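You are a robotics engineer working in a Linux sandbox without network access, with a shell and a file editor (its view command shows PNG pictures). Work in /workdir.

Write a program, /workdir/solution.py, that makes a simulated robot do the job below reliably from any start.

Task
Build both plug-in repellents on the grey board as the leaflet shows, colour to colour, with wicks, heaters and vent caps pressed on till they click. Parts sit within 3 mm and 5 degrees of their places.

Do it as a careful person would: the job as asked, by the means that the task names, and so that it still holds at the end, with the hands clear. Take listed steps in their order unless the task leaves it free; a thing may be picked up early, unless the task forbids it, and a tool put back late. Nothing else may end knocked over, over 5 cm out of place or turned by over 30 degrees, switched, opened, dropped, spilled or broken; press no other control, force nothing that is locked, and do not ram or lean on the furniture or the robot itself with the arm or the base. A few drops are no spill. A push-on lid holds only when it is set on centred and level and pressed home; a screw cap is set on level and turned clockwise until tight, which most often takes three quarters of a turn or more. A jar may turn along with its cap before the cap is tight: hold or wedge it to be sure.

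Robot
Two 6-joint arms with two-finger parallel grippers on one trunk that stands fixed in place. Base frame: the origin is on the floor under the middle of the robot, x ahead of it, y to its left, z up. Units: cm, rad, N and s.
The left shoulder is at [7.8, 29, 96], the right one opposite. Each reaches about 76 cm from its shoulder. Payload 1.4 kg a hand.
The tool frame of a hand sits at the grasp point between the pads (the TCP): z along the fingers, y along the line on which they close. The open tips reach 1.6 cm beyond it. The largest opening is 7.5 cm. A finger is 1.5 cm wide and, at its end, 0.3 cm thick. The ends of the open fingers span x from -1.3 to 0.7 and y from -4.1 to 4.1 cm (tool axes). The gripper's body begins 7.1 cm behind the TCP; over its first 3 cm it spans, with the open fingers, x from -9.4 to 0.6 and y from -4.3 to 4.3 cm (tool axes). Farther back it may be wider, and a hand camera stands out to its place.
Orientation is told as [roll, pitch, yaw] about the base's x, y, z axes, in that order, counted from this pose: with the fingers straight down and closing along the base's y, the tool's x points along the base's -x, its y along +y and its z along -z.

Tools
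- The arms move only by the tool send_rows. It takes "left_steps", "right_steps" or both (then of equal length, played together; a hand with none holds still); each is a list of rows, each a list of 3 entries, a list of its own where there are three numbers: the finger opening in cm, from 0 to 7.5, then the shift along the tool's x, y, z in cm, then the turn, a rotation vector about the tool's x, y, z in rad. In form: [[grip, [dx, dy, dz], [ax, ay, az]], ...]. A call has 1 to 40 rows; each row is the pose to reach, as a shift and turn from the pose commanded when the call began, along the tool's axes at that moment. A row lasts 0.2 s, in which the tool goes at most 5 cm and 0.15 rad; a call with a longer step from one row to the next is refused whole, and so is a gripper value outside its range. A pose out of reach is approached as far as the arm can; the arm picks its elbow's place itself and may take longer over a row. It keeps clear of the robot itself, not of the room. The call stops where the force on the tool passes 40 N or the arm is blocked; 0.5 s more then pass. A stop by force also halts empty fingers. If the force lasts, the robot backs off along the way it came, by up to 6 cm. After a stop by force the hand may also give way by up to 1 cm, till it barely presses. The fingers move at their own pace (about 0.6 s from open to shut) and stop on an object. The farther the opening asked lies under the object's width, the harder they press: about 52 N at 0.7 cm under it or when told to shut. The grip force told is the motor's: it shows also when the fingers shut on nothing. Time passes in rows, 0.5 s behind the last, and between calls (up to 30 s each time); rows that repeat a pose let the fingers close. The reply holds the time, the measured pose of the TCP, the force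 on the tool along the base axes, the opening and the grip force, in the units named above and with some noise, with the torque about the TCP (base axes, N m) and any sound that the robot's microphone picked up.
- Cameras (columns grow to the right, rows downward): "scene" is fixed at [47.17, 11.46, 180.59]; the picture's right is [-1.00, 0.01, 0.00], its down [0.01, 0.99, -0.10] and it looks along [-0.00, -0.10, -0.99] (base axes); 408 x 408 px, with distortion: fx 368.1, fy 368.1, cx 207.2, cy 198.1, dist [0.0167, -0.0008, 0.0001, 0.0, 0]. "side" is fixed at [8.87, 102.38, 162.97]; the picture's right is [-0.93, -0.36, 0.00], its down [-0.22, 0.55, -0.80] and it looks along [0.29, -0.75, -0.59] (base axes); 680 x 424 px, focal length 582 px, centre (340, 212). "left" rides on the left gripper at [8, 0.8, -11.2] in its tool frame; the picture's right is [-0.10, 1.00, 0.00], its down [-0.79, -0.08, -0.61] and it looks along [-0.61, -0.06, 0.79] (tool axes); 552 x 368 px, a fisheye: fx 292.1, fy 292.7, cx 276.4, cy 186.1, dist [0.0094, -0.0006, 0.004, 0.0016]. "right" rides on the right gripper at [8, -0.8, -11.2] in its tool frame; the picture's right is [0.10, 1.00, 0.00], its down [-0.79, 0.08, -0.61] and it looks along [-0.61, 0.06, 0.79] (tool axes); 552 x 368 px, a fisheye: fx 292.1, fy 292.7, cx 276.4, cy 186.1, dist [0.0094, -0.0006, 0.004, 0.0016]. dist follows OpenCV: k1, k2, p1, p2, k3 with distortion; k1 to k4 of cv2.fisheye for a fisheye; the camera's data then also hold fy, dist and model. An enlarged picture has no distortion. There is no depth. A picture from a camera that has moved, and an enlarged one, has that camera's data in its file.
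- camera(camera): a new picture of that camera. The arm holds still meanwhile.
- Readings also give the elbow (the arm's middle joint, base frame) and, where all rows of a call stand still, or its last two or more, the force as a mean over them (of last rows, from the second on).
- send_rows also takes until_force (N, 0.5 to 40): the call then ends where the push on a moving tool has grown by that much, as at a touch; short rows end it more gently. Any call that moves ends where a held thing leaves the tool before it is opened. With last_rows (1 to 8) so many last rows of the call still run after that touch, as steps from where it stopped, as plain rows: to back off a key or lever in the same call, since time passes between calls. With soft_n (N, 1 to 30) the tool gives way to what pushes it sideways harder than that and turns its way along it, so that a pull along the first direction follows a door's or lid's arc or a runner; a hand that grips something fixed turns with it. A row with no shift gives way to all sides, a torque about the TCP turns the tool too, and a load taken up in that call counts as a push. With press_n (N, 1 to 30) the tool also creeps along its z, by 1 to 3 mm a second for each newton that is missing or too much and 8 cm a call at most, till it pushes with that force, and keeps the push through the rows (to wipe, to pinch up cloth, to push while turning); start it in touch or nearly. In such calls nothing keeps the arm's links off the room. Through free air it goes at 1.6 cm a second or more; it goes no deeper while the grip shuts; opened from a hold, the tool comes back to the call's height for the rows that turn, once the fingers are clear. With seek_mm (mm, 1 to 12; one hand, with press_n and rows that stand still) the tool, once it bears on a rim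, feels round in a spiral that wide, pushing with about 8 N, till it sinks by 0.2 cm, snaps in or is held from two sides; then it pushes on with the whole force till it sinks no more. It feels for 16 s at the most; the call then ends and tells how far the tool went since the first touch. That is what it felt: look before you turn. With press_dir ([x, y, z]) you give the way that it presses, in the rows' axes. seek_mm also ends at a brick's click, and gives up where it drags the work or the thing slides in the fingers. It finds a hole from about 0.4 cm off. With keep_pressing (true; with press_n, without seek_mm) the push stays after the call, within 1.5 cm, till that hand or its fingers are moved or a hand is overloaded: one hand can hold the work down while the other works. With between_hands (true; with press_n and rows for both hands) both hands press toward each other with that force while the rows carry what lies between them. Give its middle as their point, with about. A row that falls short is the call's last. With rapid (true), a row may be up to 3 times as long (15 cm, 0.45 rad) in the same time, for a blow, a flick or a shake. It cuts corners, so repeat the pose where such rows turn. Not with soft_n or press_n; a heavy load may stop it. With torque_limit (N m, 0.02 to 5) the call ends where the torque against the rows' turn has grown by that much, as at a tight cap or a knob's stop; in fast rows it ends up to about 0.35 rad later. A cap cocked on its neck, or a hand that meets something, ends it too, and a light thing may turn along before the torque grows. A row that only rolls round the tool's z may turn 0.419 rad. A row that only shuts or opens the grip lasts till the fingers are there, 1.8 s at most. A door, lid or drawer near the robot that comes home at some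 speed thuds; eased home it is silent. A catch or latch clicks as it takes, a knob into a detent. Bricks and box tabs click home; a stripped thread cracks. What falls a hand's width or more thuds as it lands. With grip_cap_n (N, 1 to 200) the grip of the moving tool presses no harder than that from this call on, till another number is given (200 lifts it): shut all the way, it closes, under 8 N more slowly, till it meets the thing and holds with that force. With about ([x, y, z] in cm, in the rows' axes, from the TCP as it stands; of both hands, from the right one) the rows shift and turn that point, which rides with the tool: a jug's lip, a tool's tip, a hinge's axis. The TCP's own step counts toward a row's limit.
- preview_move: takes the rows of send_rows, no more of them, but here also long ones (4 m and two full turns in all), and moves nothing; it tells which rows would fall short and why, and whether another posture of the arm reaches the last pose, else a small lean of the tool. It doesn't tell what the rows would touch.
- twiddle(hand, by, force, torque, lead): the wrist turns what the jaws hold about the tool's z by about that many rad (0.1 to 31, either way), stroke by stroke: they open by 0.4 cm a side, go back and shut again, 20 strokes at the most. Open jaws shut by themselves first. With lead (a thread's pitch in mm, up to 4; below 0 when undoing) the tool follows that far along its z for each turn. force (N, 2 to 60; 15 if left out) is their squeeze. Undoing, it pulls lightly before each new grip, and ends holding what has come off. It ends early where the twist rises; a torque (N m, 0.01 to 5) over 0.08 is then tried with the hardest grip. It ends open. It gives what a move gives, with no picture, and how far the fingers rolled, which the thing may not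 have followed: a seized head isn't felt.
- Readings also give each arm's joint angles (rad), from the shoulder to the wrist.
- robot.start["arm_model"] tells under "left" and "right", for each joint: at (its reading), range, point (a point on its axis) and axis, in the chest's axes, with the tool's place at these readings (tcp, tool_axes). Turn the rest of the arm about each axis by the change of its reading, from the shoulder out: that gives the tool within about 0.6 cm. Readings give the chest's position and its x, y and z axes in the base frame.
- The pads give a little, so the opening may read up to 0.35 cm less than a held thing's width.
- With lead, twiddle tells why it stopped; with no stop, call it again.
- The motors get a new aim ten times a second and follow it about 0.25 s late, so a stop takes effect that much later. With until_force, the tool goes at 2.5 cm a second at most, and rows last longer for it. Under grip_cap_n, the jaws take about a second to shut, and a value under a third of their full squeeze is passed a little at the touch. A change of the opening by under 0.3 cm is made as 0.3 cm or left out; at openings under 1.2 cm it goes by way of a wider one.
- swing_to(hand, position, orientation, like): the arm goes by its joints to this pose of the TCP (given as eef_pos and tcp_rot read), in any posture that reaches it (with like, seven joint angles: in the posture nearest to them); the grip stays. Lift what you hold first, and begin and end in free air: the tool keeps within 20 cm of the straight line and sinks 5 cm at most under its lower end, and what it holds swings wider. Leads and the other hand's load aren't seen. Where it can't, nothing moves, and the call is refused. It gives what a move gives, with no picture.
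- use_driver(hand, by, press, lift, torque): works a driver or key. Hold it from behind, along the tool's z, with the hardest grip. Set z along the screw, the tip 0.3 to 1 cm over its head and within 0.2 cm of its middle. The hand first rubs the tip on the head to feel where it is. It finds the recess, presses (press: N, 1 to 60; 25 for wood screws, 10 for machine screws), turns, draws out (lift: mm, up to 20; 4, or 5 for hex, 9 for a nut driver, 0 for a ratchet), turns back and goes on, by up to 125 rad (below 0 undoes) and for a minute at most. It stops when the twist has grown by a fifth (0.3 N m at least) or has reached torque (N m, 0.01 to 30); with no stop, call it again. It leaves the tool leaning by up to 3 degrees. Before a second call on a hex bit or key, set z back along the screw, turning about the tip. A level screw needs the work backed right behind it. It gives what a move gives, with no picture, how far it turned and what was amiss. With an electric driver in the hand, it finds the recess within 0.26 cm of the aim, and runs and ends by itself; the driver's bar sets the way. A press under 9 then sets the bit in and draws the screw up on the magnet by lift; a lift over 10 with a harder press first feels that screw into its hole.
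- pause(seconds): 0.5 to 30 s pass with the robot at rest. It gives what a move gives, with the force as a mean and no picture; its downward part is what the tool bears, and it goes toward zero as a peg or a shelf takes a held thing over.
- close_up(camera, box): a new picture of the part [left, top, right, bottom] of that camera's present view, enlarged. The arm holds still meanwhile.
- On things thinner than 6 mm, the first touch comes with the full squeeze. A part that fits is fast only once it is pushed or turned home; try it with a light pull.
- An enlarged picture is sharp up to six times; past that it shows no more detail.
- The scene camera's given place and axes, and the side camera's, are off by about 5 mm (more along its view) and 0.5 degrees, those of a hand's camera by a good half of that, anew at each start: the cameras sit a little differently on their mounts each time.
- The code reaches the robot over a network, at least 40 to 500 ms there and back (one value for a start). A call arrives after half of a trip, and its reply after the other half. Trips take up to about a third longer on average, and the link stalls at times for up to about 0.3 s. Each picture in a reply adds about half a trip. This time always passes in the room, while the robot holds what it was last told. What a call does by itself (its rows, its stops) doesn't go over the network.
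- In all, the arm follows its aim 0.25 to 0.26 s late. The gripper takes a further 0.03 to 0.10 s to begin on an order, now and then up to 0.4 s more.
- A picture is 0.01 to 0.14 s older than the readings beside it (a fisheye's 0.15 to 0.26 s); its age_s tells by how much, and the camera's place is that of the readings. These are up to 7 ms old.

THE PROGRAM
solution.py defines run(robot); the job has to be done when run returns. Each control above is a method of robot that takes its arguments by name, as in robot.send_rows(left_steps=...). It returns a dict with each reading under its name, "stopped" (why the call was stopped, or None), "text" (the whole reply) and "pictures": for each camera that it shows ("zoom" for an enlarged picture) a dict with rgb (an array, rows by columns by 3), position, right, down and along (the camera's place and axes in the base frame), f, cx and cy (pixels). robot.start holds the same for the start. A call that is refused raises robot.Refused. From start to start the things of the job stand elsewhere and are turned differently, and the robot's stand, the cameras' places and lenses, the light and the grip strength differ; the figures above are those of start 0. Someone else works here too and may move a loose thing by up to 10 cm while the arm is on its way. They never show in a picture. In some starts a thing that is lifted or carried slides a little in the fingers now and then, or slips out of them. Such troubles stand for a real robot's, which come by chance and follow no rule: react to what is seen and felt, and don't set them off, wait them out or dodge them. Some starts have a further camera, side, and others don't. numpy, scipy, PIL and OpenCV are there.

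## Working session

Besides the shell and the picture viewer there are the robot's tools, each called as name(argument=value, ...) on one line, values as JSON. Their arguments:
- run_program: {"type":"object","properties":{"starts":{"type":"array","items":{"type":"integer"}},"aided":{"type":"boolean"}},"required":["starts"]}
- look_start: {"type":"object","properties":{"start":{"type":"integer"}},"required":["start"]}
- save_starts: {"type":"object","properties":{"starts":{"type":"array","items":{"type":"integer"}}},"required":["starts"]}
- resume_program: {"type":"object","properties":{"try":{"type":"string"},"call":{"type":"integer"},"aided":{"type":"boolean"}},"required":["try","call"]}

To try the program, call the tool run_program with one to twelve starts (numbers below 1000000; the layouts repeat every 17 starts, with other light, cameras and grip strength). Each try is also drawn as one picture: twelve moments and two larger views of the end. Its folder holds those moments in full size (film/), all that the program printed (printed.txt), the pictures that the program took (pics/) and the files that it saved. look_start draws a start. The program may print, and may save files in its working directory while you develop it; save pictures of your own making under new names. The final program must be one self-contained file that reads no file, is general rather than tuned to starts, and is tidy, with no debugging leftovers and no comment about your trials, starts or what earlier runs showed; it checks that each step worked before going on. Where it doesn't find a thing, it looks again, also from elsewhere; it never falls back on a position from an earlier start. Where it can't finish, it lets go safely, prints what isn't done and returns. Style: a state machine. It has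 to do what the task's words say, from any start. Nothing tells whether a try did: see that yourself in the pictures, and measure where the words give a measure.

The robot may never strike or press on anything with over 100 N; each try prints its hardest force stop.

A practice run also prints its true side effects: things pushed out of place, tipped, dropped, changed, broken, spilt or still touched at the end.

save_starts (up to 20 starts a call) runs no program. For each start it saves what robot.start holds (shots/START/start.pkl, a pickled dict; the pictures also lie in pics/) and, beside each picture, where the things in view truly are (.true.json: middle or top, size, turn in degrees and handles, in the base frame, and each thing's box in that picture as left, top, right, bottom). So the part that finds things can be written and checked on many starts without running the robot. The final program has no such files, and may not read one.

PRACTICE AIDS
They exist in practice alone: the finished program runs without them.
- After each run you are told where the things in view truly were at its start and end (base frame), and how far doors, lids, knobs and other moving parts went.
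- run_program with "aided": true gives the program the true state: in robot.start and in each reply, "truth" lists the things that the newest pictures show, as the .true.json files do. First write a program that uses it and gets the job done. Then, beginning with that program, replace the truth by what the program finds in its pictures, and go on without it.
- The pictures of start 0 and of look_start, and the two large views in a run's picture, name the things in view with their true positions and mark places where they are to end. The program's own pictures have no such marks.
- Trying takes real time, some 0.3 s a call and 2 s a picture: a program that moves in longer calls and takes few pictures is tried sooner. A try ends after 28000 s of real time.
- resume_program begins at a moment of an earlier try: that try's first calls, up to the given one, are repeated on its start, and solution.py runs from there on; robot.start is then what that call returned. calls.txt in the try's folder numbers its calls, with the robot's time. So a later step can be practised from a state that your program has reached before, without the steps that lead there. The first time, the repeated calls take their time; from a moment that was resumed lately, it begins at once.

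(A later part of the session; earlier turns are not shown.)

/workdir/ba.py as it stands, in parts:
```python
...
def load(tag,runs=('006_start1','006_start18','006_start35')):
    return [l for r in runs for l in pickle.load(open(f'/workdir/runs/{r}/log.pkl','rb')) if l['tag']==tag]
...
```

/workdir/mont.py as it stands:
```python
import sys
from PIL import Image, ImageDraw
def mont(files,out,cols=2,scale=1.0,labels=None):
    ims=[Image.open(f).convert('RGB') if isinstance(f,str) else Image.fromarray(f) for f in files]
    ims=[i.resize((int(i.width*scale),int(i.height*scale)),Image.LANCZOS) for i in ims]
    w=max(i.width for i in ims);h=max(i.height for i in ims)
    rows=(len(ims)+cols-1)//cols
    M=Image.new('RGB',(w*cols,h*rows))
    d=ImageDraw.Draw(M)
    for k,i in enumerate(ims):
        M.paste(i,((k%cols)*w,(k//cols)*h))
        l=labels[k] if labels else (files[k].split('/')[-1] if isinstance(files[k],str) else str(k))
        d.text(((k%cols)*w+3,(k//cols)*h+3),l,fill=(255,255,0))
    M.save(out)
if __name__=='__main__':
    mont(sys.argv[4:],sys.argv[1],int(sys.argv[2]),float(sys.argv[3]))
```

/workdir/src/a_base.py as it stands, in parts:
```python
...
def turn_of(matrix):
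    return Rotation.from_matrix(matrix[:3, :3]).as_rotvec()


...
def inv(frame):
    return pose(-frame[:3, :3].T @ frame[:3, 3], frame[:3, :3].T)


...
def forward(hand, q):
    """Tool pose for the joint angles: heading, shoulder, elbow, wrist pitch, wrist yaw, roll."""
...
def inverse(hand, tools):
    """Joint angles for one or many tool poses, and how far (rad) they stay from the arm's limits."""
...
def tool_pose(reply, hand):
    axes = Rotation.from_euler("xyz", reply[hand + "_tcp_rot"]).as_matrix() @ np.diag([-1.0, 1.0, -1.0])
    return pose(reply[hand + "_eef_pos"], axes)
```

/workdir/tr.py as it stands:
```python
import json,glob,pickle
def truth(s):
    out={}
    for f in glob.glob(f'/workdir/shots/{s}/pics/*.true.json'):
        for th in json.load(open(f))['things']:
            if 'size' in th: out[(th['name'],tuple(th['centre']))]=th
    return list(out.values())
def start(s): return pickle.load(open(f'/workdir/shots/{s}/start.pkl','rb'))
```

run_program(starts=[1,18,35,52])

```text
start 1: the program ran to its end; ended at 48 s after 21 calls; force stops 1, the hardest at 45 N; side effects: none; picture: runs/013_start1/film.png
truly, at the start (base frame, cm): repellent board middle [53.5, 15.6, 77.2], turned -92.0 degrees; refill bottle middle [43.3, 54.4, 76.7], turned 77.0 degrees; refill bottle middle [37.0, 19.3, 76.7], turned -115.0 degrees; wick plug middle [37.8, 29.8, 75.1], turned 42.0 degrees; orange heater middle [55.5, 33.4, 79.7], turned -90.0 degrees; orange vent cap middle [51.2, 43.1, 74.8], turned -133.0 degrees; wick plug middle [54.5, -25.8, 75.1], turned -142.0 degrees; blue heater middle [56.3, -2.5, 79.7], turned -85.0 degrees; blue vent cap middle [38.6, 7.9, 74.8], turned -50.0 degrees; parts block middle [52.3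, 33.4, 76.3], turned -90.0 degrees; parts block middle [53.1, -2.8, 76.3], turned -85.0 degrees
truly, at the end (base frame, cm): repellent board middle [53.5, 15.6, 77.2], turned -92.0 degrees; refill bottle middle [43.3, 54.4, 76.7], turned 77.0 degrees; refill bottle middle [37.0, 19.3, 76.7], turned -115.0 degrees; wick plug middle [37.8, 29.8, 75.1], turned 42.0 degrees; orange heater middle [55.5, 33.4, 79.7], turned -90.0 degrees; orange vent cap middle [51.2, 43.1, 74.8], turned -133.0 degrees; wick plug middle [54.5, -25.8, 75.1], turned -142.0 degrees; blue heater middle [56.3, -2.5, 79.7], turned -85.0 degrees; blue vent cap middle [38.6, 7.9, 74.8], turned -50.0 degrees; pink gift box lid flap middle [49.3, -45.2, 74.1], turned to 0.0 degrees (shut 90.0, open 0.0); pink gift box left lid wing middle [39.0, -53.8, 74.1], turned to 0.0 degrees (shut 90.0, open 0.0); pink gift box lid middle [49.3, -54.0, 74.1], turned to 0.0 degrees (shut 90.0, open 0.0); pink gift box right lid wing middle [59.6, -53.8, 74.1], turned to 0.0 degrees (shut 90.0, open 0.0); pink gift box back wall middle [49.3, -63.3, 74.1], turned to -0.0 degrees (shut 90.0, open 0.0); pink gift box left back ear middle [38.0, -63.4, 74.1], turned to 0.0 degrees (shut 90.0, open 0.0); parts block middle [52.3, 33.4, 76.3], turned -90.0 degrees
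truly, parts that move: pink gift box lid flap turns from 90 (shut) to 0 (open) degrees: 0 at the start, 0 to 0 on the way, 0 at the end; pink gift box left lid wing turns from 90 (shut) to 0 (open) degrees: 0 at the start, 0 to 0 on the way, 0 at the end; pink gift box lid turns from 90 (shut) to 0 (open) degrees: 0 at the start, 0 to 0 on the way, 0 at the end; pink gift box right lid wing turns from 90 (shut) to 0 (open) degrees: 0 at the start, 0 to 0 on the way, 0 at the end; pink gift box left back ear turns from 90 (shut) to 0 (open) degrees: 0 at the start, 0 to 0 on the way, 0 at the end; pink gift box back wall turns from 90 (shut) to 0 (open) degrees: -0 at the start, -0 to -0 on the way, -0 at the end; pink gift box right back ear turns from 90 (shut) to 0 (open) degrees: 0 at the start, 0 to 0 on the way, 0 at the end
stopped

start 18: the program ran to its end; ended at 49 s after 22 calls; force stops 1, the hardest at 50 N; side effects: none; picture: runs/013_start18/film.png
truly, at the start (base frame, cm): repellent board middle [53.5, 15.6, 77.2], turned -92.0 degrees; refill bottle middle [43.3, 54.4, 76.7], turned 77.0 degrees; refill bottle middle [37.0, 19.3, 76.7], turned -115.0 degrees; wick plug middle [37.8, 29.8, 75.1], turned 42.0 degrees; orange heater middle [55.5, 33.4, 79.7], turned -90.0 degrees; orange vent cap middle [51.2, 43.1, 74.8], turned -133.0 degrees; wick plug middle [54.5, -25.8, 75.1], turned -142.0 degrees; blue heater middle [56.3, -2.5, 79.7], turned -85.0 degrees; blue vent cap middle [38.6, 7.9, 74.8], turned -50.0 degrees; parts block middle [53.1, -2.8, 76.3], turned -85.0 degrees; parts block middle [52.3, 33.4, 76.3], turned -90.0 degrees
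truly, at the end (base frame, cm): repellent board middle [53.5, 15.6, 77.2], turned -92.0 degrees; refill bottle middle [43.3, 54.4, 76.7], turned 77.0 degrees; refill bottle middle [37.0, 19.3, 76.7], turned -115.0 degrees; wick plug middle [37.8, 29.8, 75.1], turned 42.0 degrees; orange heater middle [55.5, 33.4, 79.7], turned -90.0 degrees; orange vent cap middle [51.2, 43.1, 74.8], turned -133.0 degrees; wick plug middle [54.5, -25.8, 75.1], turned -142.0 degrees; blue heater middle [56.3, -2.5, 79.7], turned -85.0 degrees; blue vent cap middle [38.6, 7.9, 74.8], turned -50.0 degrees; pink gift box lid flap middle [49.3, -45.2, 74.1], turned to 0.0 degrees (shut 90.0, open 0.0); pink gift box left lid wing middle [39.0, -53.8, 74.1], turned to 0.0 degrees (shut 90.0, open 0.0); pink gift box lid middle [49.3, -54.0, 74.1], turned to 0.0 degrees (shut 90.0, open 0.0); pink gift box right lid wing middle [59.6, -53.8, 74.1], turned to 0.0 degrees (shut 90.0, open 0.0); pink gift box back wall middle [49.3, -63.3, 74.1], turned to -0.0 degrees (shut 90.0, open 0.0); pink gift box left back ear middle [38.0, -63.4, 74.1], turned to 0.0 degrees (shut 90.0, open 0.0); pink gift box right back ear middle [60.6, -63.4, 74.1], turned to 0.0 degrees (shut 90.0, open 0.0)
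truly, parts that move: pink gift box lid flap turns from 90 (shut) to 0 (open) degrees: 0 at the start, 0 to 0 on the way, 0 at the end; pink gift box left lid wing turns from 90 (shut) to 0 (open) degrees: 0 at the start, 0 to 0 on the way, 0 at the end; pink gift box lid turns from 90 (shut) to 0 (open) degrees: 0 at the start, 0 to 0 on the way, 0 at the end; pink gift box right lid wing turns from 90 (shut) to 0 (open) degrees: 0 at the start, 0 to 0 on the way, 0 at the end; pink gift box left back ear turns from 90 (shut) to 0 (open) degrees: 0 at the start, 0 to 0 on the way, 0 at the end; pink gift box back wall turns from 90 (shut) to 0 (open) degrees: -0 at the start, -0 to -0 on the way, -0 at the end; pink gift box right back ear turns from 90 (shut) to 0 (open) degrees: 0 at the start, 0 to 0 on the way, 0 at the end
stopped

start 35: the program ran to its end; ended at 46 s after 21 calls; force stops 1, the hardest at 45 N; side effects: none; picture: runs/013_start35/film.png
truly, at the start (base frame, cm): repellent board middle [53.5, 15.6, 77.2], turned -92.0 degrees; refill bottle middle [43.3, 54.4, 76.7], turned 77.0 degrees; refill bottle middle [37.0, 19.3, 76.7], turned -115.0 degrees; wick plug middle [37.8, 29.8, 75.1], turned 42.0 degrees; orange heater middle [55.5, 33.4, 79.7], turned -90.0 degrees; orange vent cap middle [51.2, 43.1, 74.8], turned -133.0 degrees; wick plug middle [54.5, -25.8, 75.1], turned -142.0 degrees; blue heater middle [56.3, -2.5, 79.7], turned -85.0 degrees; blue vent cap middle [38.6, 7.9, 74.8], turned -50.0 degrees; parts block middle [52.3, 33.4, 76.3], turned -90.0 degrees; parts block middle [53.1, -2.8, 76.3], turned -85.0 degrees
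truly, at the end (base frame, cm): repellent board middle [53.5, 15.6, 77.2], turned -92.0 degrees; refill bottle middle [43.3, 54.4, 76.7], turned 77.0 degrees; refill bottle middle [37.0, 19.3, 76.7], turned -115.0 degrees; wick plug middle [37.8, 29.8, 75.1], turned 42.0 degrees; orange heater middle [55.5, 33.4, 79.7], turned -90.0 degrees; orange vent cap middle [51.2, 43.1, 74.8], turned -133.0 degrees; wick plug middle [54.5, -25.8, 75.1], turned -142.0 degrees; blue heater middle [56.3, -2.5, 79.7], turned -85.0 degrees; blue vent cap middle [38.6, 7.9, 74.8], turned -50.0 degrees; pink gift box lid flap middle [49.3, -45.2, 74.1], turned to 0.0 degrees (shut 90.0, open 0.0); pink gift box left lid wing middle [39.0, -53.8, 74.1], turned to 0.0 degrees (shut 90.0, open 0.0); pink gift box lid middle [49.3, -54.0, 74.1], turned to 0.0 degrees (shut 90.0, open 0.0); pink gift box right lid wing middle [59.6, -53.8, 74.1], turned to 0.0 degrees (shut 90.0, open 0.0); pink gift box back wall middle [49.3, -63.3, 74.1], turned to -0.0 degrees (shut 90.0, open 0.0); pink gift box left back ear middle [38.0, -63.4, 74.1], turned to 0.0 degrees (shut 90.0, open 0.0); parts block middle [52.3, 33.4, 76.3], turned -90.0 degrees
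truly, parts that move: pink gift box lid flap turns from 90 (shut) to 0 (open) degrees: 0 at the start, 0 to 0 on the way, 0 at the end; pink gift box left lid wing turns from 90 (shut) to 0 (open) degrees: 0 at the start, 0 to 0 on the way, 0 at the end; pink gift box lid turns from 90 (shut) to 0 (open) degrees: 0 at the start, 0 to 0 on the way, 0 at the end; pink gift box right lid wing turns from 90 (shut) to 0 (open) degrees: 0 at the start, 0 to 0 on the way, 0 at the end; pink gift box left back ear turns from 90 (shut) to 0 (open) degrees: 0 at the start, 0 to 0 on the way, 0 at the end; pink gift box back wall turns from 90 (shut) to 0 (open) degrees: -0 at the start, -0 to -0 on the way, -0 at the end; pink gift box right back ear turns from 90 (shut) to 0 (open) degrees: 0 at the start, 0 to 0 on the way, 0 at the end
stopped

start 52: the program ran to its end; ended at 45 s after 21 calls; force stops 1, the hardest at 44 N; side effects: none; picture: runs/013_start52/film.png
truly, at the start (base frame, cm): repellent board middle [53.5, 15.6, 77.2], turned -92.0 degrees; refill bottle middle [43.3, 54.4, 76.7], turned 77.0 degrees; refill bottle middle [37.0, 19.3, 76.7], turned -115.0 degrees; wick plug middle [37.8, 29.8, 75.1], turned 42.0 degrees; orange heater middle [55.5, 33.4, 79.7], turned -90.0 degrees; orange vent cap middle [51.2, 43.1, 74.8], turned -133.0 degrees; wick plug middle [54.5, -25.8, 75.1], turned -142.0 degrees; blue heater middle [56.3, -2.5, 79.7], turned -85.0 degrees; blue vent cap middle [38.6, 7.9, 74.8], turned -50.0 degrees; parts block middle [52.3, 33.4, 76.3], turned -90.0 degrees; parts block middle [53.1, -2.8, 76.3], turned -85.0 degrees; leaflet middle [74.4, 15.4, 87.3], turned -88.0 degrees
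truly, at the end (base frame, cm): repellent board middle [53.5, 15.6, 77.2], turned -92.0 degrees; refill bottle middle [43.3, 54.4, 76.7], turned 77.0 degrees; refill bottle middle [37.0, 19.3, 76.7], turned -115.0 degrees; wick plug middle [37.8, 29.8, 75.1], turned 42.0 degrees; orange heater middle [55.5, 33.4, 79.7], turned -90.0 degrees; orange vent cap middle [51.2, 43.1, 74.8], turned -133.0 degrees; wick plug middle [54.5, -25.8, 75.1], turned -142.0 degrees; blue heater middle [56.3, -2.5, 79.7], turned -85.0 degrees; blue vent cap middle [38.6, 7.9, 74.8], turned -50.0 degrees; pink gift box lid flap middle [49.3, -45.2, 74.1], turned to 0.0 degrees (shut 90.0, open 0.0); pink gift box left lid wing middle [39.0, -53.8, 74.1], turned to 0.0 degrees (shut 90.0, open 0.0); pink gift box lid middle [49.3, -54.0, 74.1], turned to 0.0 degrees (shut 90.0, open 0.0); pink gift box right lid wing middle [59.6, -53.8, 74.1], turned to 0.0 degrees (shut 90.0, open 0.0); pink gift box back wall middle [49.3, -63.3, 74.1], turned to -0.0 degrees (shut 90.0, open 0.0); pink gift box left back ear middle [38.0, -63.4, 74.1], turned to 0.0 degrees (shut 90.0, open 0.0); parts block middle [52.3, 33.4, 76.3], turned -90.0 degrees
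truly, parts that move: pink gift box lid flap turns from 90 (shut) to 0 (open) degrees: 0 at the start, 0 to 0 on the way, 0 at the end; pink gift box left lid wing turns from 90 (shut) to 0 (open) degrees: 0 at the start, 0 to 0 on the way, 0 at the end; pink gift box lid turns from 90 (shut) to 0 (open) degrees: 0 at the start, 0 to 0 on the way, 0 at the end; pink gift box right lid wing turns from 90 (shut) to 0 (open) degrees: 0 at the start, 0 to 0 on the way, 0 at the end; pink gift box left back ear turns from 90 (shut) to 0 (open) degrees: 0 at the start, 0 to 0 on the way, 0 at the end; pink gift box back wall turns from 90 (shut) to 0 (open) degrees: -0 at the start, -0 to -0 on the way, -0 at the end; pink gift box right back ear turns from 90 (shut) to 0 (open) degrees: 0 at the start, 0 to 0 on the way, 0 at the end
stopped
```

```bash
cd /workdir && cat > k1.py <<'E'
from dv import *
def jac(hand,q,point=None):
    T=forward(hand,q); cols=[]
    for j in range(6):
        d=np.zeros(6); d[j]=1e-5; U=forward(hand,q+d)
        cols.append(np.r_[(U-T)[:3,3]/1e-5/100, turn_of(U@inv(T))/1e-5])
    return np.array(cols).T
for s in (1,18,35,52):
    L=pickle.load(open(f'runs/013_start{s}/k.pkl','rb')); A=[];B=[]
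    for cmd,r in L:
        if r['stopped']: break
        T=tool_pose(r,'right'); q=inverse('right',T)[0]; qc=inverse('right',cmd)[0]
        w=np.r_[r.get('right_mean force',r['right_wrist_force']),r['right_wrist_torque']]
        tau=-jac('right',q).T@w
        A.append(qc-q);B.append(tau)
        if s==1: print((cmd-T)[:3,3],w,np.degrees(qc-q),tau)
    A=np.array(A);B=np.array(B)
    print(s,[ (round(np.polyfit(A[:,j],B[:,j],1)[0]),round(np.corrcoef(A[:,j],B[:,j])[0,1],2)) for j in range(6)])
E
python3 k1.py
```

```text
[0.142 0.137 0.078] [-1.    0.65  0.05  0.    0.02  0.  ] [ 0.097 -0.014 -0.079 -0.09  -0.448 -0.397] [-0.155 -0.099 -0.398 -0.289  0.065 -0.056]
[ 0.072  0.137 -0.182] [ 0.19 -0.25  0.7  -0.01  0.02 -0.01] [ 0.12   0.304  0.22  -0.687 -0.318 -0.284] [ 0.082  0.254  0.241  0.074 -0.029  0.002]
[ 0.032  0.077 -0.612] [-7.43 -2.23 24.92 -0.07  0.1   0.05] [ 0.03   1.091  0.44  -1.756 -0.274 -0.339] [ 1.168  6.6    1.981 -0.549  0.089 -0.098]
1 [(-791, np.float64(-0.92)), (369, np.float64(0.97)), (254, np.float64(0.94)), (12, np.float64(0.56)), (-3, np.float64(-0.08)), (29, np.float64(0.56))]
18 [(104, np.float64(0.67)), (406, np.float64(1.0)), (198, np.float64(0.96)), (12, np.float64(0.93)), (18, np.float64(0.99)), (151, np.float64(0.67))]
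35 [(209, np.float64(0.94)), (384, np.float64(1.0)), (281, np.float64(1.0)), (13, np.float64(0.87)), (19, np.float64(1.0)), (-42, np.float64(-0.97))]
52 [(233, np.float64(0.86)), (501, np.float64(1.0)), (154, np.float64(0.98)), (7, np.float64(0.66)), (12, np.float64(0.87)), (-9, np.float64(-0.71))]
```

```bash
cd /workdir && python3 - <<'E'
s=open('k1.py').read()
s=s.replace("A=[];B=[]","A=[];B=[];fix=np.eye(4)").replace("        if r['stopped']: break\n","        if r['stopped']: fix=tool_pose(r,'right')@inv(cmd); continue\n        cmd=fix@cmd\n")
s=s.replace("[ (round(np.polyfit(A[:,j],B[:,j],1)[0]),round(np.corrcoef(A[:,j],B[:,j])[0,1],2)) for j in range(6)]","[ (round(np.polyfit(A[:,j],B[:,j],1)[0]),float(round(np.corrcoef(A[:,j],B[:,j])[0,1],2))) for j in range(6)]")
open('k1.py','w').write(s)
E
python3 k1.py
```

```text
[0.142 0.137 0.078] [-1.    0.65  0.05  0.    0.02  0.  ] [ 0.097 -0.014 -0.079 -0.09  -0.448 -0.397] [-0.155 -0.099 -0.398 -0.289  0.065 -0.056]
[ 0.072  0.137 -0.182] [ 0.19 -0.25  0.7  -0.01  0.02 -0.01] [ 0.12   0.304  0.22  -0.687 -0.318 -0.284] [ 0.082  0.254  0.241  0.074 -0.029  0.002]
[ 0.032  0.077 -0.612] [-7.43 -2.23 24.92 -0.07  0.1   0.05] [ 0.03   1.091  0.44  -1.756 -0.274 -0.339] [ 1.168  6.6    1.981 -0.549  0.089 -0.098]
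[ 0.153 -0.286  0.54 ] [ 0.37 -0.18 -0.35  0.03 -0.03 -0.02] [-0.194 -0.693 -0.4    0.29   0.366 -0.204] [ 0.058 -0.062  0.06   0.103  0.003 -0.002]
[ 0.127 -0.236  0.543] [-1.46  0.43 -0.26  0.03  0.   -0.03] [-0.171 -0.517 -0.474  0.302  0.402  0.529] [ 0.014 -0.219 -0.535 -0.38   0.029 -0.04 ]
[ 0.19  -0.294  0.353] [0.14 0.04 0.23 0.03 0.01 0.  ] [-0.232 -0.603  0.114 -0.37   0.382  0.47 ] [-0.029  0.09   0.079  0.013  0.039 -0.008]
[ 0.267 -0.333  0.383] [0.08 0.08 0.12 0.04 0.01 0.01] [-0.257 -0.539 -0.085 -0.234  0.377  0.446] [-0.048  0.036  0.027 -0.006  0.054 -0.001]
[ 0.293 -0.34  -0.027] [-1.32  0.08 12.28  0.    0.08  0.03] [-0.259 -0.031  0.144 -1.085  0.371  0.445] [ 0.072  4.231  1.815 -0.404 -0.05   0.035]
[ 0.351 -0.297 -0.507] [-2.56  0.77 24.46  0.01  0.08  0.05] [-0.18   0.581  0.383 -2.107  0.355  0.411] [-0.084  8.469  3.623 -0.769  0.029  0.03 ]
[ 1.651 -0.451 -0.354] [-3.99 -0.05 19.1   0.02  0.13  0.01] [-0.156  0.534 -0.113 -4.292 -0.137  0.623] [ 0.405  6.214  1.965 -1.321 -0.201  0.046]
[ 0.371 -0.238 -0.327] [-0.97  0.61 22.03  0.05  0.12 -0.01] [-0.254  0.314  0.363 -1.854 -0.081  0.226] [-0.123  7.84   3.734 -0.433  0.063 -0.034]
[-0.958 -0.144 -0.34 ] [ 0.9   0.86 20.6  -0.06  0.06 -0.02] [-0.318  0.278  0.428  1.124  0.584 -0.15 ] [-0.396  7.722  4.383  0.344  0.135 -0.06 ]
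[ 0.331 -0.348 -0.337] [-2.53  0.21 21.3  -0.02  0.1   0.  ] [-0.133  0.284  0.447 -1.943  0.607  0.233] [ 0.173  7.32   3.065 -0.74  -0.086  0.007]
[ 0.333  1.242 -0.329] [-1.06 -4.04 20.33 -0.01  0.1   0.03] [ 0.213  0.261  0.376 -0.964 -3.445  1.803] [ 1.604  7.419  3.846 -0.093 -0.936  0.279]
[ 0.371 -0.258 -0.327] [-1.84  0.91 20.97  0.05  0.11 -0.01] [-0.318  0.452  0.103 -1.552 -0.228 -0.008] [-0.149  7.266  3.176 -0.629  0.072 -0.037]
[ 0.37  -1.858 -0.355] [-1.29  5.15 19.95  0.07  0.06 -0.07] [-0.557  0.476 -0.022 -2.457  3.959 -1.622] [-1.743  6.785  2.674 -0.859  1.036 -0.36 ]
[ 0.321 -0.368 -0.337] [-0.55  0.08 21.73 -0.01  0.1  -0.01] [-0.16   0.318  0.382 -1.853  0.595  0.149] [ 0.035  7.878  3.931 -0.263 -0.013 -0.017]
[ 0.236 -0.352  0.443] [ 0.8  -0.03  3.27  0.03  0.01  0.  ] [-0.164 -0.676 -0.004 -0.187  0.609  0.143] [-0.069  1.361  0.941  0.172  0.061 -0.013]
[ 0.34  -0.384  0.773] [ 0.35 -0.14 -0.45  0.01 -0.01  0.03] [-0.219 -0.892 -0.517  0.434  0.479  0.09 ] [-0.012 -0.094  0.057  0.099  0.009  0.031]
[ 0.217 -0.316  0.753] [ 0.01 -0.11 -0.52  0.03  0.   -0.01] [-0.167 -0.666 -0.738  0.431  0.467  0.029] [ 0.051 -0.199 -0.123  0.002  0.009 -0.01 ]
1 [(162, 0.78), (307, 0.81), (210, 0.76), (17, 0.89), (14, 0.94), (9, 0.92)]
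18 [(111, 0.74), (222, 0.83), (85, 0.57), (14, 0.84), (15, 0.97), (8, 0.83)]
35 [(147, 0.76), (334, 0.87), (213, 0.71), (15, 0.9), (15, 0.97), (9, 0.92)]
52 [(131, 0.73), (277, 0.69), (204, 0.71), (17, 0.9), (15, 0.97), (8, 0.9)]
```

```bash
cd /workdir
python3 mont.py v/a.png 3 0.8 runs/010_start2/fit001_bottle.jpg runs/010_start2/fit003_held.jpg runs/010_start2/fit007_held.jpg runs/010_start2/fit009_verify.jpg runs/010_start2/fit032_held.jpg runs/010_start2/fit036_loose.jpg
```

```text
(no output)
```

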